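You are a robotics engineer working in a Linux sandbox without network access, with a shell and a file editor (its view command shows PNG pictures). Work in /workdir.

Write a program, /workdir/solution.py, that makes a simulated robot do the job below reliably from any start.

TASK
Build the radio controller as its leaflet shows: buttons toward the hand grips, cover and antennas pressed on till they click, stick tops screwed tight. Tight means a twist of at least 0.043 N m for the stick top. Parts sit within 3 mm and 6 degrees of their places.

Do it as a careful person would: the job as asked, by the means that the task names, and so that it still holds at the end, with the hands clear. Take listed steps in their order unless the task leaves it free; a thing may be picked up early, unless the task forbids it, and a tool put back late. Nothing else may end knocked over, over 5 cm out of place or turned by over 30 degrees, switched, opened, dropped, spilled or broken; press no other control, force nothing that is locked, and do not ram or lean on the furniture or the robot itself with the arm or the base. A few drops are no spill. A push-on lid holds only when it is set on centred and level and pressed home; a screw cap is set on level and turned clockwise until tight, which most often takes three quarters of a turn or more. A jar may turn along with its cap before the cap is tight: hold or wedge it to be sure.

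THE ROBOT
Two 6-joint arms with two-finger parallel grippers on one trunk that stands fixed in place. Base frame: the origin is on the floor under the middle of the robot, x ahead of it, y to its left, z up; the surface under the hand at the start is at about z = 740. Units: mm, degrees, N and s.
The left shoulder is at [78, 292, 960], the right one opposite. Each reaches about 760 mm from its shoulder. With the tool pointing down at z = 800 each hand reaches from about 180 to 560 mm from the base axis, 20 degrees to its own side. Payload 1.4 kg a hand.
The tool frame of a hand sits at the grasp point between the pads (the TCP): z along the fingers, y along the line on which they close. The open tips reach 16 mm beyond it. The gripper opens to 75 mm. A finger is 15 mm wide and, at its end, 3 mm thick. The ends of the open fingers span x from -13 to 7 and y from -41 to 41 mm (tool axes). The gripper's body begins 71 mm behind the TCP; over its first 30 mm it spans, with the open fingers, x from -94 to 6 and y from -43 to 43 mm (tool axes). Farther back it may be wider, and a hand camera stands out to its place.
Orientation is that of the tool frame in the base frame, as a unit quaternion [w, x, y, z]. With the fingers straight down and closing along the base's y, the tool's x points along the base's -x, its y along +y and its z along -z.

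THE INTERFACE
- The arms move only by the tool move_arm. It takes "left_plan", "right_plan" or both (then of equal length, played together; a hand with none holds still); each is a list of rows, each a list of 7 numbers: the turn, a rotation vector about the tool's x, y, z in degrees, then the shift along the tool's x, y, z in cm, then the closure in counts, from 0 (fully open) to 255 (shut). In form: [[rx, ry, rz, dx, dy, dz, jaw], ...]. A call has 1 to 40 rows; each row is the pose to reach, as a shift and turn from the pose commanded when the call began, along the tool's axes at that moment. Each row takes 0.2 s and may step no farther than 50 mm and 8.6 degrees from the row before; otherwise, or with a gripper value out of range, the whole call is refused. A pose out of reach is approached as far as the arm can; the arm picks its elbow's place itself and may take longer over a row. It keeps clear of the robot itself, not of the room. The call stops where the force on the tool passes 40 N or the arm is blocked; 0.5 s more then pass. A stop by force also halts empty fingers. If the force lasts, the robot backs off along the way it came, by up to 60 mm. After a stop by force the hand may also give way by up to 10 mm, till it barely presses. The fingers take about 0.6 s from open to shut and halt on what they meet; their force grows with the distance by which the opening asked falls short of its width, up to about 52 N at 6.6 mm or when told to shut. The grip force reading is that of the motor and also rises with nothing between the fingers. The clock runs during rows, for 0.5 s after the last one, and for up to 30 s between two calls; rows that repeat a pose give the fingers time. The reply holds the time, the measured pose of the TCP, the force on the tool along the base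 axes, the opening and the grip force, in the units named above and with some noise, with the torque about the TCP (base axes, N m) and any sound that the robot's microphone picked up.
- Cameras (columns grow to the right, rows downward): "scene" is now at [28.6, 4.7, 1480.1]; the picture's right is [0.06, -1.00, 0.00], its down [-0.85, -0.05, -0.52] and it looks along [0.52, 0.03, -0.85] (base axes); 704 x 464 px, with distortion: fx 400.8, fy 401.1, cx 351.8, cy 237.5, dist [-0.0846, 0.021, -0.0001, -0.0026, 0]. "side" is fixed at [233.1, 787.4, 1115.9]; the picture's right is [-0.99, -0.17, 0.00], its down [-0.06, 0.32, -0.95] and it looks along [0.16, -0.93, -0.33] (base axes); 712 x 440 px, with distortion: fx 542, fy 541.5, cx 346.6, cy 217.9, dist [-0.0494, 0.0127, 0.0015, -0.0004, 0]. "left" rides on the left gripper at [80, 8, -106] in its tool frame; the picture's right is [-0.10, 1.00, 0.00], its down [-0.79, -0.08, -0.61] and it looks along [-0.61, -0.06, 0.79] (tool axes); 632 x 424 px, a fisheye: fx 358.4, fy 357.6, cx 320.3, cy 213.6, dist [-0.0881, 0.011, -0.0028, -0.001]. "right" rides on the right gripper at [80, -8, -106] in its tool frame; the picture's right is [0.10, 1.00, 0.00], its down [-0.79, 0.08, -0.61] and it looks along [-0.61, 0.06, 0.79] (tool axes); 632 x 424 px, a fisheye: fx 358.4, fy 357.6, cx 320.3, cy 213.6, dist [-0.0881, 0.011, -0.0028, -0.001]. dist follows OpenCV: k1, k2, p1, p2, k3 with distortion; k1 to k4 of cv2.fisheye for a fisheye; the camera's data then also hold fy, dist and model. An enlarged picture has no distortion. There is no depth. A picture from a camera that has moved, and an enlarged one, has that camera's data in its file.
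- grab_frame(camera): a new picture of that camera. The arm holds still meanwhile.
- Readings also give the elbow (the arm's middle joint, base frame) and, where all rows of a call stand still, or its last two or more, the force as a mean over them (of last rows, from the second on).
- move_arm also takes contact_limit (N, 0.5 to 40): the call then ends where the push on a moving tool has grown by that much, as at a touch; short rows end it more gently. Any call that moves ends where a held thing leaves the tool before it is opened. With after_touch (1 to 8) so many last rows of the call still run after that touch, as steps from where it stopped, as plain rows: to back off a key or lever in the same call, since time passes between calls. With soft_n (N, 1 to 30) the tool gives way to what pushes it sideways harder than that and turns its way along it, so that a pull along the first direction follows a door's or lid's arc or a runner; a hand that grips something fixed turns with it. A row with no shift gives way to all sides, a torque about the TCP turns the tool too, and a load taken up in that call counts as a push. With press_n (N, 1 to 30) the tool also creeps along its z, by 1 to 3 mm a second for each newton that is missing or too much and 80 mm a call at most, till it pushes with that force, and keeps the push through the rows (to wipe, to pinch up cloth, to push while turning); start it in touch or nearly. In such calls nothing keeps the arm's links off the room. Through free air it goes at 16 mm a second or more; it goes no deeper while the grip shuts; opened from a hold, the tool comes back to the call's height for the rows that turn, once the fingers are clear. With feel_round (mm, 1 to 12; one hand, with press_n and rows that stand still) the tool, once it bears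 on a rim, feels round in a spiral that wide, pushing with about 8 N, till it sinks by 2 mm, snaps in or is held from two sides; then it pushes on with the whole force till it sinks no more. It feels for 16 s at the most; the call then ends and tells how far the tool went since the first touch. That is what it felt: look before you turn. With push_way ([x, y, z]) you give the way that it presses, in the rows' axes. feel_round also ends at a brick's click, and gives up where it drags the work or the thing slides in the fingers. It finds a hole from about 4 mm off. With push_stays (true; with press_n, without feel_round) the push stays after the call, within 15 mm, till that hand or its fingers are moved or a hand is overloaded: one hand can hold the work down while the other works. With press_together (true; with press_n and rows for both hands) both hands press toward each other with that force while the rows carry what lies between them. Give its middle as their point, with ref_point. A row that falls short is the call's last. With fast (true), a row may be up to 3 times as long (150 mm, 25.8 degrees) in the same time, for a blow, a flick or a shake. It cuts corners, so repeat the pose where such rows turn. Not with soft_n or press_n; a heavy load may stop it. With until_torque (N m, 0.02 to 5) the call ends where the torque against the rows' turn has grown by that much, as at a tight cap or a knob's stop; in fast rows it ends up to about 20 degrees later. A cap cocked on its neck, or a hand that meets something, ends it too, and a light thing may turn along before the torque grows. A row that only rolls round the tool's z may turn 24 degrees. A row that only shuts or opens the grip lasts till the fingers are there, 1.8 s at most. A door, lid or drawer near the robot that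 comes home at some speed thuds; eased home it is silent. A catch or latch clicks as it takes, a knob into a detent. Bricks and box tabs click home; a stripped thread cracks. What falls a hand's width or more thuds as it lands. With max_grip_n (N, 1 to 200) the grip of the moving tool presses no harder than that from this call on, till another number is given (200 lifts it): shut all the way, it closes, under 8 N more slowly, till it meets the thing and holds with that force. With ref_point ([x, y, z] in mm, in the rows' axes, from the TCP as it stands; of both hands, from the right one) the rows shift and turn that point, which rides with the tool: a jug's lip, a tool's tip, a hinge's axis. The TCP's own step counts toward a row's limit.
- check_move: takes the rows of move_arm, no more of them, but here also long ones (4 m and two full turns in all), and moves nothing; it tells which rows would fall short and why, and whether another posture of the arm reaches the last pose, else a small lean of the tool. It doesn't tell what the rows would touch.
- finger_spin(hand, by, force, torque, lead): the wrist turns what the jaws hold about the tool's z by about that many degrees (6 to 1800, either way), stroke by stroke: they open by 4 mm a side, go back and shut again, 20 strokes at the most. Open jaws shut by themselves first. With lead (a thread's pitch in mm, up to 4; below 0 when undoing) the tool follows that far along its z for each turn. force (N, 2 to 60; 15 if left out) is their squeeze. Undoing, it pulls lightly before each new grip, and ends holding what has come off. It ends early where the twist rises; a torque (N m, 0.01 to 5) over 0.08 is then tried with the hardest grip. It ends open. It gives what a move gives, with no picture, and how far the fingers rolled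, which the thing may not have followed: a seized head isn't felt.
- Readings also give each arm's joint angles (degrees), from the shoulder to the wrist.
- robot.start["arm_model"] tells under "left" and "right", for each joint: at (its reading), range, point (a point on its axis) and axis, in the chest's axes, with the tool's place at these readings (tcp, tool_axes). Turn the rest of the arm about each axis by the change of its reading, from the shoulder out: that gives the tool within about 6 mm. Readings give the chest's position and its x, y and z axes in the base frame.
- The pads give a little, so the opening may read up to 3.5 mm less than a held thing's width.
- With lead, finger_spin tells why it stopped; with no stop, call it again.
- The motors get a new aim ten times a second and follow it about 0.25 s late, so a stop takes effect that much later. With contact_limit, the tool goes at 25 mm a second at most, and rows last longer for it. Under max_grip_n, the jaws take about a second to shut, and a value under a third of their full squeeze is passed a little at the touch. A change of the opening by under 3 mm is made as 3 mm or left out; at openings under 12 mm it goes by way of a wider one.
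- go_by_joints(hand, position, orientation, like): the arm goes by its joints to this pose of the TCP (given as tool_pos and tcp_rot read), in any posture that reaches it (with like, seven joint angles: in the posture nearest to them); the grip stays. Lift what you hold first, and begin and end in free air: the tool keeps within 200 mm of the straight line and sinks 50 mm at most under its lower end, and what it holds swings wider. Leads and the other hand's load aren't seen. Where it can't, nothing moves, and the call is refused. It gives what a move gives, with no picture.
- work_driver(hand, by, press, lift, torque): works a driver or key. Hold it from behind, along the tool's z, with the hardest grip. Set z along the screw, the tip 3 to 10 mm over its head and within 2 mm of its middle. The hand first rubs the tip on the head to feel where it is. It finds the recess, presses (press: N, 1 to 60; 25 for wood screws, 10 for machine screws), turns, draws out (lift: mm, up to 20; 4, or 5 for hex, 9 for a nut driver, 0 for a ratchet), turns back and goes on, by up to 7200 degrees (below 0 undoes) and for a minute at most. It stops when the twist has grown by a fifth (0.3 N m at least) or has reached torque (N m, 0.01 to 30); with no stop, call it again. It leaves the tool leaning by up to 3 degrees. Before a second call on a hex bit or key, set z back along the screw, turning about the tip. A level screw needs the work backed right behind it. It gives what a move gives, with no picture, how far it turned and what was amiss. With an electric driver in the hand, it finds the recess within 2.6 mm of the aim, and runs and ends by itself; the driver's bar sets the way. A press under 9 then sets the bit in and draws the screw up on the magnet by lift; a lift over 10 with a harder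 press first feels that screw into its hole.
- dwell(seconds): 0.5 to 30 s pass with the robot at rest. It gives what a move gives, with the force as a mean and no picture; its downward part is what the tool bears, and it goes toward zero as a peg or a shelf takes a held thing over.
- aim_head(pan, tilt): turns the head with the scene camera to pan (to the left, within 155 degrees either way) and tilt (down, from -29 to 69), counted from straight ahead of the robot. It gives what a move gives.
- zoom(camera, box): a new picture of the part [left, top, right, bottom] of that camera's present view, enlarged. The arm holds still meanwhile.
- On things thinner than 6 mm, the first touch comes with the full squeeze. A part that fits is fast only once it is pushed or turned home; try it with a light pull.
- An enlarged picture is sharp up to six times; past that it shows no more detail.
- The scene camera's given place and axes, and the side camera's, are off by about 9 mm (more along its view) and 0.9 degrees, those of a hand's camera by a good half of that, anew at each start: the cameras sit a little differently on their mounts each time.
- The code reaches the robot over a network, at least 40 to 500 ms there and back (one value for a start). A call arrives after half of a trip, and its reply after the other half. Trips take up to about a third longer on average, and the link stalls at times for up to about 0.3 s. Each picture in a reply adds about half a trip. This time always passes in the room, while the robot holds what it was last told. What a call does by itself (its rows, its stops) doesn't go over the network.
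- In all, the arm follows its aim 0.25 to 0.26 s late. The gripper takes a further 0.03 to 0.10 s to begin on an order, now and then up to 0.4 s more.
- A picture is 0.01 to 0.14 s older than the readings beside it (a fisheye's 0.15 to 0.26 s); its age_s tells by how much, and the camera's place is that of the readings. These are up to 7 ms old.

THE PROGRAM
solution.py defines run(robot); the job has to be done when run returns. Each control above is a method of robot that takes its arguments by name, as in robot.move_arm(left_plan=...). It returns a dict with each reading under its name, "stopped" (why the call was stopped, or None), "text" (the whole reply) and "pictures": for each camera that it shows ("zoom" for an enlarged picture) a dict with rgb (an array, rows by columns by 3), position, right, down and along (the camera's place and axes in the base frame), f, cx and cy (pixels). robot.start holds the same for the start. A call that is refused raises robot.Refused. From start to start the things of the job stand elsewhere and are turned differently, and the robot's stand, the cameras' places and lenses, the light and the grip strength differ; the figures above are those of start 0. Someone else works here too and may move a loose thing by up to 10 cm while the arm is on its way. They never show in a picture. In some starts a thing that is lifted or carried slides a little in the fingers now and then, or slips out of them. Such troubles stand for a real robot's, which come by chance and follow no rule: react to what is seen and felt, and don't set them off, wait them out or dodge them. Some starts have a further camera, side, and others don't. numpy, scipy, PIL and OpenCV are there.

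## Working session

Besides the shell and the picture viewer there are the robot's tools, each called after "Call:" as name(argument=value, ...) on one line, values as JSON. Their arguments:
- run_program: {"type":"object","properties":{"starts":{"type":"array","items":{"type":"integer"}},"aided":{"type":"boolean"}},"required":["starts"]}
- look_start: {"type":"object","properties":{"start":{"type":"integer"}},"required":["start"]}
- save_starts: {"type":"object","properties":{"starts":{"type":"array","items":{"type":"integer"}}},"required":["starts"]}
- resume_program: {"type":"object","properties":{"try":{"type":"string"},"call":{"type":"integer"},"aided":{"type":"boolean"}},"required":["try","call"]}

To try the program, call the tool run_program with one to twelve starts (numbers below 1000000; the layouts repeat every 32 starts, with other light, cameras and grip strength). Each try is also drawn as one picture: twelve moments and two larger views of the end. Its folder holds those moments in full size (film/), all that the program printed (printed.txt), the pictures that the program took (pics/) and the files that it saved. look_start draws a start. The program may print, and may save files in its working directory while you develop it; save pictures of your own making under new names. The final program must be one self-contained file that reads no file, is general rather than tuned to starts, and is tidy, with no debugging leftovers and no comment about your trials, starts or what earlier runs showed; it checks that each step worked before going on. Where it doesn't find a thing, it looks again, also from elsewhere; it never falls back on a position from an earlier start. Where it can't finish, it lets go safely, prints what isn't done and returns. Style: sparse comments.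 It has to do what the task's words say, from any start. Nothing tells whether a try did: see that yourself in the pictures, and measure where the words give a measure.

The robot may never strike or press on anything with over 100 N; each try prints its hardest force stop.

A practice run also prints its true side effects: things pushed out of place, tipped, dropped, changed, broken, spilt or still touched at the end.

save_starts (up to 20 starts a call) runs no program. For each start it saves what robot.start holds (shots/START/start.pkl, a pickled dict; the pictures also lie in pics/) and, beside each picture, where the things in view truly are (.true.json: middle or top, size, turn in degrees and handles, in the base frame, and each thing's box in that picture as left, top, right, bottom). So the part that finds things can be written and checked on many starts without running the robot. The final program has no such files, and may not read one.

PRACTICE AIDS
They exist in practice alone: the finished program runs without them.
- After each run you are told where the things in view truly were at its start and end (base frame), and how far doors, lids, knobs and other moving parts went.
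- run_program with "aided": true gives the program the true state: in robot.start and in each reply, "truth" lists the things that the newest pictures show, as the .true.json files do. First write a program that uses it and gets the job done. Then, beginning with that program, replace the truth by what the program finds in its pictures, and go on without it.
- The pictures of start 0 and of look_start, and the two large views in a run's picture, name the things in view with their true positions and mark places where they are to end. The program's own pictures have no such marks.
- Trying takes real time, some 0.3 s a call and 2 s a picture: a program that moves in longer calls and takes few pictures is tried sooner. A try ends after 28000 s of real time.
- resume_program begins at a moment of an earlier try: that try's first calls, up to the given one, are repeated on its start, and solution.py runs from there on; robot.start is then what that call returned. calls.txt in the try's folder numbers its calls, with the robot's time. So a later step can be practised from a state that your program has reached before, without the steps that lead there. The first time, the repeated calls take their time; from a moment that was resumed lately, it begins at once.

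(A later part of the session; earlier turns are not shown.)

View /workdir/view/m0.png

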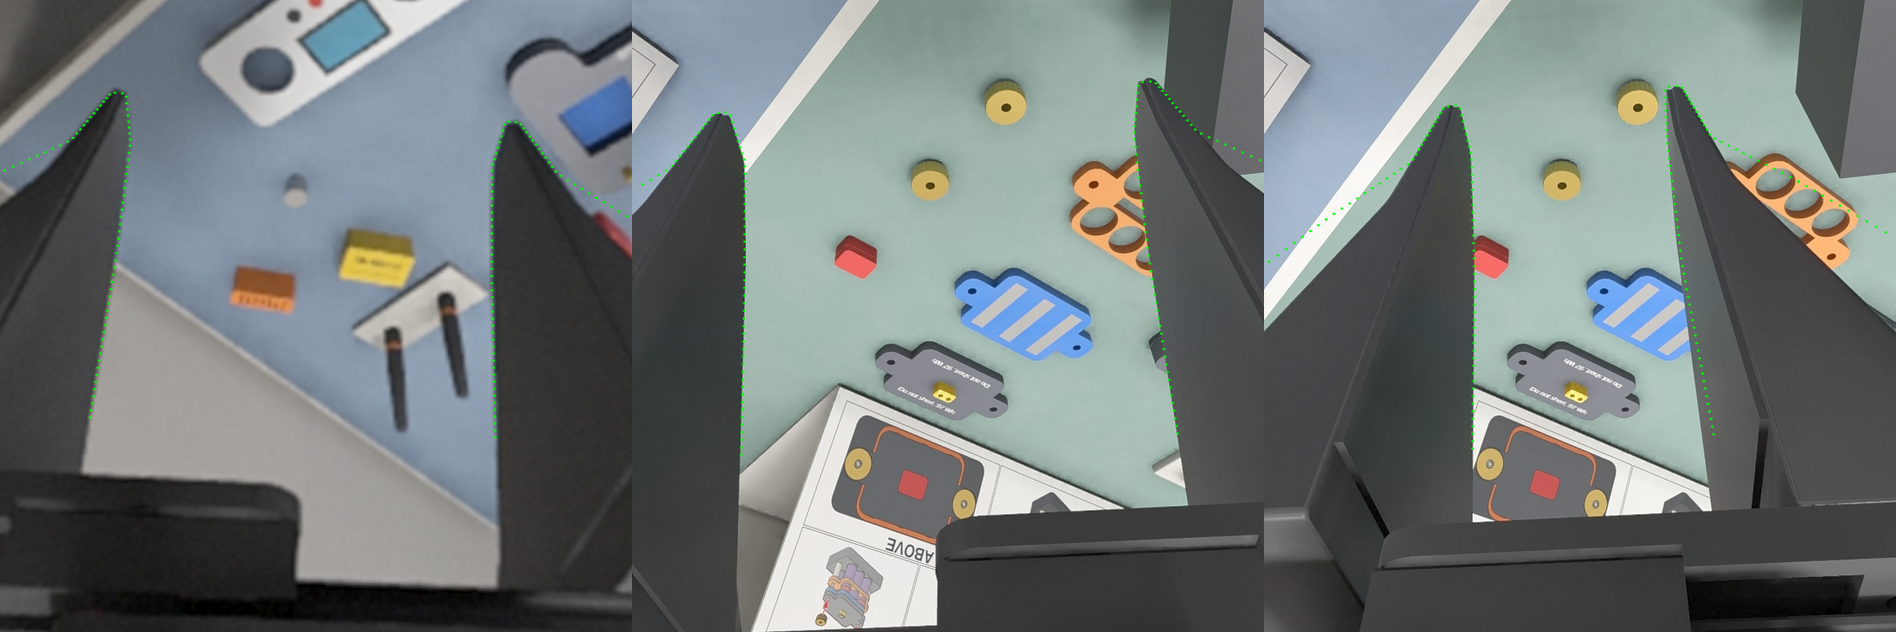

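```bash
cd /workdir; ls; ls dev dev/src; cat dev/src/a_head.py
```

```text
dev
pics
runs
shots
solution.py
start0
view
dev:
common.py
e1.py
e2.py
e3.py
fits.pkl
mont.py
plot.py
pmodels.py
src
t1.py
t2.py
t3.py
t4.py
t5.py
vis.py

dev/src:
a_head.py
b_shapes.py
c_models.py
d_vision.py
x_exp.py
import itertools

import cv2
import numpy as np
from scipy import ndimage
from scipy.optimize import least_squares
from scipy.spatial.transform import Rotation

HANDS = ('left', 'right')
TABLE = 740.0
UP = np.array([0.0, 0.0, 1.0])


# ---------------------------------------------------------------- geometry

def turn(vec):
    return cv2.Rodrigues(np.radians(np.asarray(vec, float)))[0]


def turn_of(R):
    return Rotation.from_matrix(R[:3, :3]).as_rotvec(degrees=True)


def frame(p=(0, 0, 0), R=None):
    T = np.eye(4)
    T[:3, 3] = p
    if R is not None:
        T[:3, :3] = R
    return T


def flat(x, y, yaw=0.0, z=TABLE):
    return frame((x, y, z), turn((0, 0, yaw)))


def inv(T):
    return frame(-T[:3, :3].T @ T[:3, 3], T[:3, :3].T)


def apply(T, pts):
    return np.asarray(pts, float) @ T[:3, :3].T + T[:3, 3]


def raised(T, dz):
    return frame((0, 0, dz)) @ T


def yaw_of(T):
    return np.degrees(np.arctan2(T[1, 0] - T[0, 1], T[0, 0] + T[1, 1]))


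def lean_of(T):
    return np.degrees(np.arccos(np.clip(T[2, 2], -1, 1)))


def norm(v):
    return np.linalg.norm(v, axis=-1)


def unit(v):
    return v / np.maximum(norm(v), 1e-9)[..., None]


def gap_between(A, B):
    return norm(A[:3, 3] - B[:3, 3]), norm(turn_of(inv(A) @ B))


def blend(A, B, s):
    return frame(A[:3, 3] + s * (B[:3, 3] - A[:3, 3]), A[:3, :3] @ turn(s * turn_of(inv(A) @ B)))


def tool_down(p, heading, tilt=0.0):
    """Tool pose whose camera looks toward `heading`, with the fingers leaning that way by `tilt`."""
    return frame(p, turn((0, 0, heading)) @ turn((0, 180 - tilt, 0)))


# -------------------------------------------------------------- kinematics

BASE = {'left': np.array([60.0, 300.0, 960.0]), 'right': np.array([60.0, -300.0, 960.0])}
WRIST_TO_TCP = np.array([44.0, 0.0, 166.3])
FLIP = np.diag([-1.0, 1.0, -1.0])
UPPER, FORE, FORE_BEND, WRIST = 264.0, np.hypot(245, 60), np.degrees(np.arctan2(60, 245)), 74.0
JOINT_LOW = np.array([-148.0, -88, -76, -178, -88, -118])
JOINT_HIGH = np.array([148.0, 118, 85, -2, 88, 118])


def joints_from_reading(hand, q):
    s = -1 if hand == 'left' else 1
    return np.array([s * q[0], q[1], q[3] - 90, q[4] - 90, -s * (q[5] - 90), -s * q[6]])


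def joints_to_reading(hand, a):
    s = -1 if hand == 'left' else 1
    return [float(v) for v in (s * a[0], a[1], 0, a[2] + 90, a[3] + 90, 90 - s * a[4], -s * a[5])]


def chain(hand, a):
    """Frames of the six joints and of the tool."""
    steps = ((BASE[hand], (0, 0, a[0])), ((20, 0, 0), (0, a[1], 0)), ((0, 0, UPPER), (0, a[2], 0)),
             ((245, 0, 60), (0, a[3], 0)), ((0, 0, -WRIST), (a[4], 0, 0)), ((0, 0, 0), (0, 0, a[5])))
    T, out = np.eye(4), []
    for p, r in steps:
        T = T @ frame(p, turn(r))
        out.append(T)
    return out + [T @ frame(FLIP @ WRIST_TO_TCP, FLIP)]


def solve_arm(hand, T):
    """Joint angles for a tool pose, and how much reach is to spare in mm."""
    w = T[:3, 3] - T[:3, :3] @ WRIST_TO_TCP - BASE[hand]
    a0 = np.degrees(np.arctan2(w[1], w[0]))
    M = turn((0, 0, -a0)) @ T[:3, :3] @ FLIP
    pitch = np.arctan2(M[0, 2], M[2, 2])
    r, z = np.hypot(w[0], w[1]) - 20 + WRIST * np.sin(pitch), w[2] + WRIST * np.cos(pitch)
    span = np.hypot(r, z)
    d = np.clip(span, 20, UPPER + FORE - 1e-6)
    a1 = np.degrees(np.arctan2(r, z) - np.arccos((UPPER ** 2 + d * d - FORE ** 2) / (2 * UPPER * d)))
    a2 = 90 + FORE_BEND - np.degrees(np.arccos((UPPER ** 2 + FORE ** 2 - d * d) / (2 * UPPER * FORE)))
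    a = [a0, a1, a2, np.degrees(pitch) - a1 - a2, -np.degrees(np.arcsin(np.clip(M[1, 2], -1, 1))),
         np.degrees(np.arctan2(M[1, 0], M[1, 1]))]
    return np.array(a), UPPER + FORE - span
```

```bash
cd /workdir; cat dev/src/b_shapes.py dev/src/c_models.py
```

```text
# ------------------------------------------------------------------ shapes

def circle(r, x=0.0, y=0.0, n=32):
    a = np.arange(n) * 2 * np.pi / n
    return np.c_[x + r * np.cos(a), y + r * np.sin(a)]


def arc(x, y, r, first, last, n=7):
    a = np.radians(np.linspace(first, last, n))
    return np.c_[x + r * np.cos(a), y + r * np.sin(a)]


def oblong(w, h, r=0.0, x=0.0, y=0.0):
    corners = ((1, 1), (-1, 1), (-1, -1), (1, -1))
    return np.vstack([arc(x + i * (w / 2 - r), y + j * (h / 2 - r), r, 90 * k, 90 * k + 90, 7 if r else 1)
                      for k, (i, j) in enumerate(corners)])


def at_height(outline, z):
    return np.c_[outline, np.full(len(outline), float(z))]


def along(a, b, pitch):
    n = max(1, int(round(norm(b - a) / pitch)))
    return a + (b - a) * ((np.arange(n) + 0.5) / n)[:, None]


def wall_normals(low, high):
    return unit(np.cross(np.roll(low + high, -1, 0) - low - high, high - low))


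def convex(low, z0, high, z1):
    low, high = at_height(low, z0), at_height(high, z1)
    n = wall_normals(low, high)
    return np.vstack([np.c_[n, (n * low).sum(1)], [0, 0, 1, z1], [0, 0, -1, -z0]])


def ray_spans(planes, eye, pts):
    """Where the rays from eye to pts enter and leave a convex body, as shares of their length."""
    room, rate = planes[:, 3] - planes[:, :3] @ eye, (pts - eye) @ planes[:, :3].T
    t = room / np.where(np.abs(rate) < 1e-9, 1e-9, rate)
    return np.where(rate < -1e-9, t, 0).max(1, initial=0), np.where(rate >= -1e-9, t, 1).min(1, initial=1)


class Shape:
    """Edge points, coloured spots and convex bodies of a thing, with its foot at z = 0."""

    def __init__(self, size, period, pitch):
        self.size, self.period, self.pitch = np.array(size, float), period, pitch
        self.radius = norm(self.size) / 2
        self.middle = np.array([0, 0, size[2] / 2])
        self.edges = np.zeros((0, 14))
        self.spots, self.solids, self.voids = {}, [], []

    def edge(self, a, b, n1, n2, inner=1.0, outer=1.0):
        """`outer` weighs the edge where it is an outline, `inner` where both its faces show."""
        pts = along(np.array(a, float), np.array(b, float), self.pitch)
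        share = min(1.0, norm(np.subtract(b, a)) / self.pitch)
        rest = np.r_[unit(np.subtract(b, a)), n1, n2, inner * share, outer * share]
        self.edges = np.vstack([self.edges, np.c_[pts, np.tile(rest, (len(pts), 1))]])

    def mark(self, outline, z, weight=1.0):
        ring = at_height(outline, z)
        for a, b in zip(ring, np.roll(ring, -1, 0)):
            self.edge(a, b, UP, UP, weight)

    def loft(self, levels, corners=0.0, sides=1.0):
        """Levels run upward, each as (outline, z, inner weight, outer weight)."""
        rings = [at_height(level[0], level[1]) for level in levels]
        up = np.tile(UP, (len(rings[0]), 1))
        faces = [-up] + [wall_normals(a, b) for a, b in zip(rings, rings[1:])] + [up]
        for k, ring in enumerate(rings):
            for i, point in enumerate(ring):
                self.edge(point, ring[(i + 1) % len(ring)], faces[k][i], faces[k + 1][i], *levels[k][2:])
                if k:
                    self.edge(rings[k - 1][i], point, faces[k][i - 1], faces[k][i], corners, sides)

    def solid(self, outline, z0, z1, top=None):
        self.solids.append(convex(outline, z0, outline if top is None else top, z1) - [0, 0, 0, 0.15])

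    def void(self, outline, z0, z1):
        self.voids.append(convex(outline, z0, outline, z1) + [0, 0, 0, 0.15])

    def paint(self, colour, outline, z, wall=False):
        pts = at_height(np.array(outline, float), z)
        normals = np.tile(UP, (len(pts), 1))
        if wall:
            normals = np.repeat(wall_normals(pts, pts + UP), 3, 0)
            step = np.roll(pts, -1, 0) - pts
            pts = (pts[:, None] + step[:, None] * np.array([0.15, 0.5, 0.85])[:, None]).reshape(-1, 3)
        self.spots[colour] = np.vstack([self.spots.get(colour, np.zeros((0, 6))), np.c_[pts, normals]])

    def hides(self, eye, pts):
        gaps = [ray_spans(v, eye, pts) for v in self.voids]
        depth = np.zeros(len(pts))
        for body in self.solids:
            t0, t1 = ray_spans(body, eye, pts)
            depth += np.maximum(t1 - t0, 0) - sum(np.maximum(np.minimum(t1, b) - np.maximum(t0, a), 0) for a, b in gaps)
        return depth * norm(pts - eye) > 0.1

    def outline(self, eye):
        """Edge points, tangents and weights that show from eye."""
        e = self.edges
        sight = unit(eye - e[:, :3])
        first, second = (sight * e[:, 6:9]).sum(1) > 0, (sight * e[:, 9:12]).sum(1) > 0
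        weight = np.where(first & second, e[:, 12], np.where(first | second, e[:, 13], 0))
        keep = np.flatnonzero(weight > 0)
        keep = keep[~self.hides(eye, e[keep, :3])]
        return e[keep, :3], e[keep, 3:6], weight[keep]

    def spots_from(self, eye):
        out = {}
        for colour, s in self.spots.items():
            pts = s[(unit(eye - s[:, :3]) * s[:, 3:]).sum(1) > 0.2, :3]
            out[colour] = pts[~self.hides(eye, pts)]
        return out


DECK, FLOOR = 15.9, 4.9
POCKETS = {'red': (-46, 0), 'blue': (46, 0), 'battery': (0, 0), 'module': (0, 43)}
PEGS = ((-54, 43), (54, 43))
# Hue, its sure and its farthest deviation, least saturation.
HUES = {'red': (358, 11, 18, 0.5), 'orange': (21, 9, 16, 0.6), 'yellow': (47, 10, 17, 0.55),
        'blue': (219, 14, 22, 0.58), 'teal': (196, 12, 20, 0.45)}


def grid(xs, ys):
    return list(itertools.product(xs, ys))


def shell_shape():
    s = Shape((160, 124, 25), 360, 2.0)
    half = np.vstack([arc(33, -42.8, 7, 90, 0), arc(58.3, -43.6, 18.3, 180, 270),
                      arc(61.7, -43.6, 18.3, 270, 360), arc(63.5, 39.5, 16.5, 0, 90)])
    rim = np.vstack([half, half[::-1] * [-1, 1]])
    s.mark(rim, DECK)
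    s.loft([(rim, 0, 0, 0.3), (rim, FLOOR, 0.3, 0), (rim, DECK, 0, 0)], sides=0.3)
    s.solid(oblong(160, 91.8, 16.5, 0, 10.1), 0, DECK)
    for x, y in PEGS:
        s.solid(oblong(40, 56, 18.3, np.sign(x) * 60, -33.9), 0, DECK)
        s.loft([(circle(3, x, y, 24), DECK, 1, 1), (circle(3, x, y, 24), 22.3, 0, 1), (circle(2.1, x, y, 24), 24.7, 0, 1)])
        s.solid(circle(3, x, y, 8), DECK, 24)
    for name, size in (('red', (40.5, 40.5)), ('blue', (40.5, 40.5)), ('battery', (30.5, 46.5)), ('module', (44.4, 14.4))):
        mouth = oblong(*size, 0, *POCKETS[name])
        s.mark(mouth, DECK)
        s.void(mouth, FLOOR, DECK + 1)
        if name in HUES:
            s.mark(mouth, FLOOR)
            s.paint(name, np.vstack([circle(16, *POCKETS[name], 12), circle(8, *POCKETS[name], 6)]), FLOOR)
    return s


def block_shape(size, height, corner, colour, period, foot=1.2):
    s = Shape(size, period, 1.5)
    w, h = size[:2]
    rim = oblong(w, h, corner)
    s.loft([(oblong(w - 2 * foot, h - 2 * foot, corner - foot), 0, 0, 1), (rim, foot, 0, 1), (rim, height, 0.5, 1)])
    s.solid(rim[np.arange(28) % 7 % 3 == 0], foot, height)
    if height > 10:
        s.paint(colour, oblong(w, h), 0.25 * height, wall=True)
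        s.paint(colour, oblong(w, h), 0.75 * height, wall=True)
    return s


def lathe(s, profile):
    """Profile rows: radius, z, inner weight, outer weight."""
    s.loft([(circle(r, n=32 if r > 2 else 16), *rest) for r, *rest in profile])
    for (r0, z0, *_), (r1, z1, *_) in zip(profile, profile[1:]):
        if z1 - z0 > 1:
            s.solid(circle(r0, n=16), z0 - 0.15, z1 + 0.15, circle(r1, n=16))


def gimbal_shape(colour):
    s = block_shape((40, 40, 45), 21.95, 3.3, colour, 90)
    for x, y in oblong(32, 32):
        s.mark(circle(1.74, x, y, 16), 22.4)
    lathe(s, [(14.3, 22, 1, 1), (14.3, 25.3, 0, 1), (11, 29.2, 0, 1), (4, 31.3, 0.5, 1), (4, 36.2, 0.5, 1)])
    lathe(s, [(2, 36.2, 0, 0), (2, 42.8, 0, 1), (1, 45, 0, 1)])
    s.paint(colour, circle(17.5, n=12), 22)
    return s


def battery_shape():
    s = block_shape((30, 46, 21), 20.6, 2.1, 'yellow', 180)
    s.paint('yellow', grid((-12, 12), (-19, -7, 7, 19)), 20.6)
    return s


def module_shape():
    s = block_shape((44, 14, 26), 25.7, 2.1, 'orange', 180)
    s.paint('orange', grid((-19, 19), (-4, 0, 4)), 25.7)
    for x in range(-15, 16, 5):
        s.mark(oblong(1.65, 9, 0, x), 26.2, 0.5)
    return s


def cover_shape():
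    s = Shape((148, 58, 14.5), 360, 2.0)
    rim = oblong(148, 58, 8)
    s.loft([(rim, 0, 0, 0.5), (rim, 14.2, 1, 1)])
    s.solid(rim, 0, 14.2)
    for x in (-46, 46):
        s.mark(circle(15, x), 14.2)
        s.void(circle(15, x, 0, 16), -1, 15)
    for outline in [oblong(44.1, 28, 0, 0, 8), oblong(38.2, 22.2, 0, 0, 8)] + [circle(4, x, -17, 16) for x in (-14, 0, 14)]:
        s.mark(outline, 14.6)
    s.paint('white', grid((-68, -26, 26, 68), (-20, 0, 20)), 14.2)
    s.paint('teal', grid((-14, 0, 14), (2, 14)), 14.6)
    return s


def top_shape():
    s = Shape((15, 15, 16.7), 0, 1.0)
    lathe(s, [(7.03, 0, 0, 1), (7.03, 10.5, 0.3, 1), (6.9, 10.8, 0, 0), (7.47, 15.55, 0.3, 1), (7.08, 16.6, 1, 1)])
    s.paint('grey', circle(4, n=6), 16.7)
    return s


def antenna_shape():
    s = Shape((14, 14, 84), 0, 1.5)
    lathe(s, [(6.9, 0, 0, 1), (6.9, 11.7, 0, 1), (6.45, 12, 0, 0), (6.45, 39, 0, 1), (4.45, 81.9, 0, 1), (3, 84, 0, 1)])
    s.loft([(circle(6.6), 16.1, 1, 1), (circle(6.6), 19.3, 1, 1)])
    for z in (6, 28, 45, 65):
        s.paint('black', circle(7.6 - max(z - 30, 0) * 0.05, n=6), z, wall=True)
    s.paint('orange', circle(7, n=8), 17.7, wall=True)
    return s


def strip_shape():
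    s = block_shape((100, 44, 17), 7.8, 1.2, 'white', 180, foot=0.4)
    s.paint('white', grid((-44, -12, 0, 12, 44), (-16, 0, 16)), 7.8)
    return s
```

```bash
cd /workdir; cat dev/src/d_vision.py dev/src/x_exp.py; cat dev/common.py dev/mont.py dev/vis.py; cat dev/t4.py
```

```text
# ------------------------------------------------------------------ vision

def ramp(x, zero, one):
    return np.clip((x - zero) / (one - zero), 0, 1)


def nudge(T, d):
    """T shifted by d[:3] mm and turned by d[3:] degrees in its own axes."""
    return T @ frame(d[:3], turn(d[3:]))


def offset(A, B):
    D = inv(A) @ B
    return np.r_[D[:3, 3], turn_of(D)]


def carry(T):
    """Matrix that restates a small nudge of a frame as the nudge of a frame T that rides on it."""
    Rt = T[:3, :3].T
    M = np.kron(np.eye(2), Rt)
    M[:3, 3:] = np.radians(Rt @ np.cross(np.eye(3), T[:3, 3]).T)
    return M


def pose_of_picture(pic):
    return frame(pic['position'], Rotation.from_matrix(np.c_[pic['right'], pic['down'], pic['along']]).as_matrix())


class Fit:
    """A shape's pose in a camera's frame, with the evidence for it."""

    def __init__(self, T, root, rest, edges, colour, seen, scatter):
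        self.T, self.root, self.rest = T, root, rest
        self.edges, self.colour, self.seen, self.scatter = edges, colour, seen, scatter
        self.score = edges + 0.5 * colour

    def misfit(self, T):
        return self.root @ offset(self.T, T) - self.rest


class View:
    """An enlarged picture, in which shapes are sought and fitted."""

    def __init__(self, pic):
        self.rgb = np.ascontiguousarray(pic['rgb'])
        self.f, self.centre = float(pic['f']), np.array([pic['cx'], pic['cy']], float)
        self.size = np.array(self.rgb.shape[1::-1])
        soft = cv2.GaussianBlur(self.rgb.astype(np.float32), (0, 0), 0.8)
        self.tone = cv2.transform(soft, np.array([[0.33, 0.45, 0.22], [0.9, -0.9, 0], [0.5, 0.5, -1]], np.float32))
        self.hsv = cv2.cvtColor(soft / 255, cv2.COLOR_RGB2HSV)
        self.maps, self.slopes = {}, None

    def pixels(self, pts):
        return pts[..., :2] / np.maximum(pts[..., 2:], 1.0) * self.f + self.centre

    def rays(self, uv):
        uv = (np.asarray(uv, float) - self.centre) / self.f
        return np.concatenate([uv, np.ones_like(uv[..., :1])], -1)

    def inside(self, uv, rim=3):
        return ((uv > rim) & (uv < self.size - 1 - rim)).all(-1)

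    def colour(self, name):
        if name not in self.maps:
            hue, sat, val = cv2.split(self.hsv)
            if name in HUES:
                mid, near, far, least = HUES[name]
                m = ramp(np.abs((hue - mid + 180) % 360 - 180), far, near) * ramp(sat, least - 0.12, least)
                m *= ramp(val * sat, 0.03, 0.07)
            else:
                mat = (np.abs(hue - 212) < 25) & (sat > 0.12) & (sat < 0.55)
                level = float(np.median(val[mat] if mat.mean() > 0.03 else val))
                pale = np.maximum(ramp(sat, 0.25, 0.15), ramp(np.abs(hue - 212), 40, 80) * ramp(sat, 0.45, 0.33))
                m = {'black': ramp(val / level, 0.62, 0.42), 'grey': pale * ramp(val / level, 0.35, 0.55),
                     'white': pale * ramp(val / level, 0.7, 1.0)}[name]
            self.maps[name] = m.astype(np.float32)
        return self.maps[name]

    def slope(self, k):
        """Clearness of edges across the k-th of eight directions."""
        if self.slopes is None:
            gx, gy = (cv2.Sobel(self.tone, cv2.CV_32F, i, 1 - i) / 8 for i in (1, 0))
            scale = 1 / (faintest(self.tone[..., 0]) ** 2)
            self.slopes = [(a * b).sum(2) * scale for a, b in ((gx, gx), (gx, gy), (gy, gy))]
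        if k not in self.maps:
            (xx, xy, yy), c, s = self.slopes, np.cos(k * np.pi / 8), np.sin(k * np.pi / 8)
            power = xx * c * c + 2 * xy * c * s + yy * s * s
            self.maps[k] = ((power / (xx + yy + 1.5)) ** 2).astype(np.float32)
        return self.maps[k]

    def clear(self, pts, others):
        keep = self.inside(self.pixels(pts)) & (pts[:, 2] > 15)
        for shape, T in others:
            back = inv(T)
            keep[keep] = ~shape.hides(back[:3, 3], apply(back, pts[keep]))
        return keep

    def features(self, shape, T, others):
        eye = inv(T)[:3, 3]
        pts, tangents, weight = shape.outline(eye)
        keep = self.clear(apply(T, pts), others)
        spots = {c: p[self.clear(apply(T, p), others)] for c, p in shape.spots_from(eye).items()}
        return pts[keep], tangents[keep], weight[keep], spots, weight[keep].sum() / max(weight.sum(), 1e-6)

    def lines(self, T, pts, tangents):
        uv = self.pixels(apply(T, pts))
        run = self.pixels(apply(T, pts + 0.1 * tangents)) - uv
        return uv, unit(run)[:, ::-1] * [1, -1], norm(run) * 10

    def search(self, shape, T, reach, others=()):
        """Slide the shape over the picture by up to `reach` mm. Returns the best score and pose."""
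        pts, tangents, weight, spots, _ = self.features(shape, T, others)
        if len(pts) < 10:
            return 0.0, T
        uv, normal, length = self.lines(T, pts, tangents)
        weight = weight * length / (weight * length).sum()
        middle = apply(T, pts.mean(0))
        scale = self.f / middle[2]
        cell = int(max(1, min(round(reach * scale / 14), round(shape.radius * scale / 22))))
        n = int(min(np.ceil(reach * scale / cell), 90))
        sector = np.round(np.arctan2(normal[:, 1], normal[:, 0]) * 8 / np.pi).astype(int) % 8
        layers = [(k, uv[sector == k], weight[sector == k]) for k in range(8)]
        count = sum(map(len, spots.values()))
        layers += [(c, self.pixels(apply(T, p)), np.full(len(p), 0.6 / max(count, 1))) for c, p in spots.items()]
        total = np.zeros((2 * n + 1, 2 * n + 1), np.float32)
        for key, where, share in layers:
            if len(where):
                padded = cv2.copyMakeBorder(self.coarse(key, cell), n, n + 1, n, n + 1, cv2.BORDER_CONSTANT)
                for (u, v), w in zip(((where + 0.5) // cell).astype(int), share):
                    total += np.float32(w) * padded[v:v + 2 * n + 1, u:u + 2 * n + 1]
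        steps = np.arange(-n, n + 1) / n
        total -= 0.02 * (steps ** 2 + steps[:, None] ** 2)
        v, u = np.unravel_index(total.argmax(), total.shape)
        return float(total[v, u]), frame(np.array([u - n, v - n, 0]) * cell / scale) @ T

    def coarse(self, key, cell):
        if (key, cell) not in self.maps:
            if isinstance(key, str):
                m = self.colour(key)
            else:
                m = cv2.dilate(cv2.blur(self.slope(key), (3, 3)), np.ones((cell | 1, cell | 1), np.uint8))
            w, h = self.size // cell
            self.maps[key, cell] = cv2.resize(m[:h * cell, :w * cell], (int(w), int(h)), interpolation=cv2.INTER_AREA)
        return self.maps[key, cell]

    def crossings(self, uv, normal, reach):
        """For each point the four clearest edges along its normal: their distances in px and their clearness."""
        steps = np.arange(-reach - 2, reach + 3)
        grid = uv[:, None, None] + normal[:, None, None] * steps[:, None, None] \
            + (normal[:, ::-1] * [1, -1])[:, None, None] * np.array([-2.0, 0, 2])[:, None]
        grid = grid.reshape(len(uv), -1, 2).astype(np.float32)
        band = cv2.remap(self.tone, grid, None, cv2.INTER_LINEAR, borderMode=cv2.BORDER_REPLICATE)
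        band = band.reshape(len(uv), len(steps), 3, 3)
        line = band.mean(2)
        slope = norm(line[:, 2:] - line[:, :-2]) / 2
        before, here, after = slope[:, :-2], slope[:, 1:-1], slope[:, 2:]
        askew = norm(band[:, 2:-2, 2] - band[:, 2:-2, 0]) / 4
        clearness = here ** 2 / (here ** 2 + faintest(line[:, 2:-2, 0]) ** 2 + 6 * askew ** 2)
        clearness *= (here >= before) & (here > after)
        place = steps[2:-2] + 0.5 * (before - after) / np.minimum(before - 2 * here + after, -1e-6)
        best = np.argsort(-clearness * np.sqrt(here), 1)[:, :4]
        place, clearness = np.take_along_axis(place, best, 1), np.take_along_axis(clearness, best, 1)
        return np.clip(place, -reach - 1, reach + 1), clearness ** 2

    def fit(self, shape, T, prior, spread, others=(), slack=2.5):
        """Draw the shape's edges onto the picture's, from up to `slack` mm off, with a prior pose and covariance."""
        stiffness = np.linalg.inv(spread + np.eye(6) * 1e-6)
        scale = self.f / max(apply(T, shape.middle)[2], 30)
        finest = max(0.6, 0.16 * scale)
        for width in np.geomspace(max(slack * scale / 2, finest), finest, 4):
            pts, tangents, weight, spots, seen = self.features(shape, T, others)
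            if len(pts) < 10:
                return None
            uv0, normal, length = self.lines(T, pts, tangents)
            weight = weight * np.minimum(length / scale, 1)
            place, clearness = self.crossings(uv0, normal, int(min(2.5 * width + 2, 40)))
            # Neighbouring points share their errors, so that all together count as a few.
            trust = min(1.0, 16 / weight.sum()) / max(0.25, 0.07 * scale, width / 4) ** 2
            for _ in range(5):
                cam = apply(T, pts)
                miss = place - ((self.pixels(cam) - uv0) * normal).sum(1)[:, None]
                like = clearness * np.exp(-0.5 * (miss / width) ** 2)
                pick = like.argmax(1)[:, None]
                miss, like = np.take_along_axis(miss, pick, 1)[:, 0], np.take_along_axis(like, pick, 1)[:, 0]
                pull = np.c_[normal, -(normal * cam[:, :2]).sum(1) / cam[:, 2]] * (self.f / cam[:, 2:]) @ T[:3, :3]
                J = np.c_[pull, np.radians(np.cross(pts, pull))]
                if not shape.period:
                    J[:, 5] = 0
                w = weight * like * trust
                info, push = J.T @ (J * w[:, None]), J.T @ (w * miss)
                step = np.linalg.solve(info + stiffness, push + stiffness @ offset(T, prior))
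                T = nudge(T, step)
        values, axes = np.linalg.eigh(info)
        values = np.sqrt(np.maximum(values, 1e-9))
        rest = axes.T @ (push - info @ step) / values * (values > 1e-3)
        near = np.sqrt(like * np.exp(0.25 * np.minimum(miss / width, 6).clip(-6) ** 2))
        scatter = np.sqrt((w * miss ** 2).sum() / max(w.sum(), 1e-9)) / scale
        self.last = pts, uv0, normal, miss, like, weight
        return Fit(T, values[:, None] * axes.T, rest, float(np.average(near, weights=weight)),
                   self.colour_match(T, spots), seen, scatter)

    def colour_match(self, T, spots):
        found = []
        for name, pts in spots.items():
            u, v = np.clip(np.round(self.pixels(apply(T, pts))), 0, self.size - 1).astype(int).T
            found.extend(self.colour(name)[v, u])
        return float(np.mean(found)) if found else 1.0


def faintest(level):
    """Slope, in grey levels a pixel, of an edge that just stands out of the grain."""
    return 1.2 + 0.008 * level

import pickle, time
np.set_printoptions(precision=2,suppress=True,linewidth=160)
def pose_of(r,h):
    q=r[h+'_tcp_rot']; return frame(r[h+'_tool_pos'],Rotation.from_quat([q[1],q[2],q[3],q[0]]).as_matrix())
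class X:
    def __init__(s,robot):
        s.robot=robot; s.r=robot.start; s.cmd={h:pose_of(s.r,h) for h in HANDS}; s.jaw={h:0 for h in HANDS}; s.log=[]
        s.T={}
        for t in robot.start.get('truth',[]): s.T.setdefault(t['name'],[]).append(t)
    def gj(s,h,T):
        q=Rotation.from_matrix(T[:3,:3]).as_quat()
        s.r=s.robot.go_by_joints(hand=h,position=T[:3,3].tolist(),orientation=[q[3],q[0],q[1],q[2]]); s.cmd[h]=T; return s.r
    def rows(s,h,T,step=40,ang=8,hold=0):
        d,a=gap_between(s.cmd[h],T); n=int(max(1,np.ceil(d/step),np.ceil(a/ang)))
        rows=[]
        for i in range(1,n+1):
            D=inv(s.cmd[h])@blend(s.cmd[h],T,i/n); rows.append([*map(float,turn_of(D)),*map(float,D[:3,3]/10),s.jaw[h]])
        return rows+[rows[-1]]*hold
    def go(s,h,T,step=40,ang=8,jaw=None,hold=0,**k):
        if jaw is not None: s.jaw[h]=jaw
        s.r=s.robot.move_arm(**{h+'_plan':s.rows(h,T,step,ang,hold)},**k); s.cmd[h]=T
        if s.r['stopped']: print('STOP',s.r['stopped'])
        return s.r
    def err(s,h):
        M=pose_of(s.r,h); return np.r_[M[:3,3]-s.cmd[h][:3,3],turn_of(M@inv(s.cmd[h]))]
    def pic(s,cam,box=None,tag=''):
        z=s.robot.grab_frame(camera=cam) if box is None else s.robot.zoom(camera=cam,box=[int(b) for b in box])
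        p=z['pictures'][cam if box is None else 'zoom']
        s.log.append(dict(cam=cam,box=box,p=p,r={k:v for k,v in s.r.items() if k!='pictures'},cmd=dict(s.cmd),tag=tag,truth=z.get('truth')))
        return z
    def save(s): pickle.dump(s.log,open('log.pkl','wb'))
def cam_T(p): return frame(p['position'],np.array([p['right'],p['down'],p['along']]).T)
def box_for(raw,T,pt,rad):
    c=apply(inv(T),pt); K=np.array([[raw['f'],0,raw['cx']],[0,raw.get('fy',raw['f']),raw['cy']],[0,0,1]])
    r=rad*norm(c)/c[2]**2
    P=np.array([[c[0]/c[2]+a*r,c[1]/c[2]+b*r,1] for a in(-1,1) for b in(-1,1)])
    if raw.get('model')=='fisheye': uv=cv2.fisheye.projectPoints(P[None],np.zeros(3),np.zeros(3),K,np.array(raw['dist'],float))[0].reshape(-1,2)
    else: uv=cv2.projectPoints(P,np.zeros(3),np.zeros(3),K,np.array(raw['dist'],float))[0].reshape(-1,2)
    H,W=raw['rgb'].shape[:2]
    return np.clip(np.r_[uv.min(0),uv.max(0)],0,[W,H,W,H])
def look(x,cam,pt,rad,tag=''):
    raw=x.robot.start['pictures'][cam]; T=cam_T(raw)
    if cam in HANDS: T=pose_of(x.r,cam)@inv(pose_of(x.robot.start,cam))@T
    try: return x.pic(cam,box_for(raw,T,pt,rad),tag)
    except x.robot.Refused as e: print('refused',cam,tag,e)
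def notes(r): return [t for t in r['text'].split('\n') if not t.startswith(('left_','right_','chest','t:','head')) and 'joints allow' not in t]
import json,glob,pickle,numpy as np
ab={'controller shell':'SH','red stick gimbal':'R','blue stick gimbal':'B','yellow controller battery':'Y','orange radio module':'O','stick top':'t','white face cover':'C','black rod antenna':'a','antenna peg strip':'P','radio controller leaflet':'L'}
def truth(s):
    T={}
    for f in glob.glob(f'/workdir/shots/{s}/pics/*.true.json'):
        for t in json.load(open(f))['things']:
            T[(t['name'],tuple(t['centre']))]=t
    return list(T.values())
def start(s): return pickle.load(open(f'/workdir/shots/{s}/start.pkl','rb'))
import sys,cv2,numpy as np
def mont(files,out,cols=3,scale=1.0,labels=True):
    ims=[cv2.imread(f) if isinstance(f,str) else f for f in files]
    ims=[cv2.resize(i,None,fx=scale,fy=scale,interpolation=cv2.INTER_AREA if scale<1 else cv2.INTER_CUBIC) for i in ims]
    h=max(i.shape[0] for i in ims);w=max(i.shape[1] for i in ims)
    rows=(len(ims)+cols-1)//cols
    M=np.zeros((h*rows,w*cols,3),np.uint8)
    for k,i in enumerate(ims):
        if labels and isinstance(files[k],str): cv2.putText(i,files[k][-34:],(3,12),0,0.4,(0,255,255),1)
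        M[k//cols*h:k//cols*h+i.shape[0],k%cols*w:k%cols*w+i.shape[1]]=i
    cv2.imwrite(out,M)
if __name__=='__main__':
    mont(sys.argv[4:],sys.argv[1],int(sys.argv[2]),float(sys.argv[3]))
def overlay(view,items,im=None,gamma=0.7):
    if im is None: im=(255*(view.rgb[...,::-1]/255.)**gamma).astype(np.uint8).copy()
    for k,(shape,T) in enumerate(items):
        pts=view.features(shape,T,[o for j,o in enumerate(items) if j!=k])[0]
        for u,v in view.pixels(apply(T,pts)): cv2.circle(im,(int(round(u*16)),int(round(v*16))),10,(0,255,0),-1,cv2.LINE_AA,4)
    return im
from t2 import *
from common import start
exec(open('src/c_models.py').read())
import t1; t1.HUES=HUES
def p_fing(t0=1.7,z1=2,t1=5,z2=-14,t2=15,t3=27,xb0=-4,xb1=-22,yb1=0.0,xb2=-50,yb2=2,y0=0,gap='75'):
    s=Shape((60,100,40),360,1.5); g=float(gap)/2; s.middle=np.zeros(3)
    for i in (-1,1):
        def poly(P,w=1):
            P=np.array(P,float)+[0,g,0]; P[:,1]*=i
            for a,b in zip(P,P[1:]): s.edge(a,b,[1,0,0],[1,0,0],w)
        poly([(6.3,t0,16),(6.3,t1,z1),(6.3,t2,z2),(6.3,t3,-30)])
        poly([(6.3,y0,16),(6.3,t0,16)],3)
        if g>14: poly([(6.3,y0,16),(xb0,y0,16),(xb1,yb1,0),(xb2,yb2,-19)])
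    return s
def undist(p,f=700,n=632):
    X,Y=np.meshgrid(np.arange(n),np.arange(n)); P=np.dstack([(X-n/2)/f,(Y-n*0.3)/f])
    uv=cv2.fisheye.distortPoints(P.reshape(1,-1,2),np.array([[p['f'],0,p['cx']],[0,p['fy'],p['cy']],[0,0,1]]),np.array(p['dist'])).reshape(n,n,2)
    return dict(p,rgb=cv2.remap(p['rgb'],uv.astype('f4'),None,cv2.INTER_CUBIC),f=f,cx=n/2,cy=n*0.3)
if __name__=='__main__':
    S=np.diag([4,4,4,.5,.5,.5])**2; V=[]; sh=p_fing()
    for s in range(20):
        st=start(s)
        for h in HANDS:
            p=st['pictures'][h]; T0=inv(pose_of_picture(p))@pose_of(st,h); v=View(undist(p))
            if s==0: print(h,inv(T0)[:3,3],turn_of(inv(T0)))
            T=v.search(sh,T0,10)[1]; r=v.fit(sh,T,T0,S,slack=4); V.append(dict(v=v,T=r.T,T0=T0,S=S,h=h))
    for h in HANDS: print(h,np.mean([inv(d['T0'])[:3,3] for d in V if d['h']==h],0),Rotation.from_matrix([inv(d['T0'])[:3,:3] for d in V if d['h']==h]).mean().as_rotvec(degrees=True))
    P=refine('finger',p_fing,V,fixed=('z2','y0','xb1','xb2'),iters=9)
    E=np.array([offset(d['T0'],d['T']) for d in V]); print(E.mean(0),E.std(0))
    ims=[overlay(d['v'],[(p_fing(**P),d['T'])]) for d in V[:2]]
    L=pickle.load(open('../runs/007_start0/log.pkl','rb'))
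    for l in L[8:]:
        v=View(l['p']); sh=p_fing(**P,gap=str(l['r']['left_finger_gap'])); r=v.fit(sh,V[0]['T'],V[0]['T0'],S); print(l['r']['left_finger_gap'],offset(V[0]['T0'],r.T),r.edges,r.scatter); ims.append(overlay(v,[(sh,r.T)]))
    print(E[0]); mont([ims[i] for i in (1,2,4)],'../view/m0.png',3)
```

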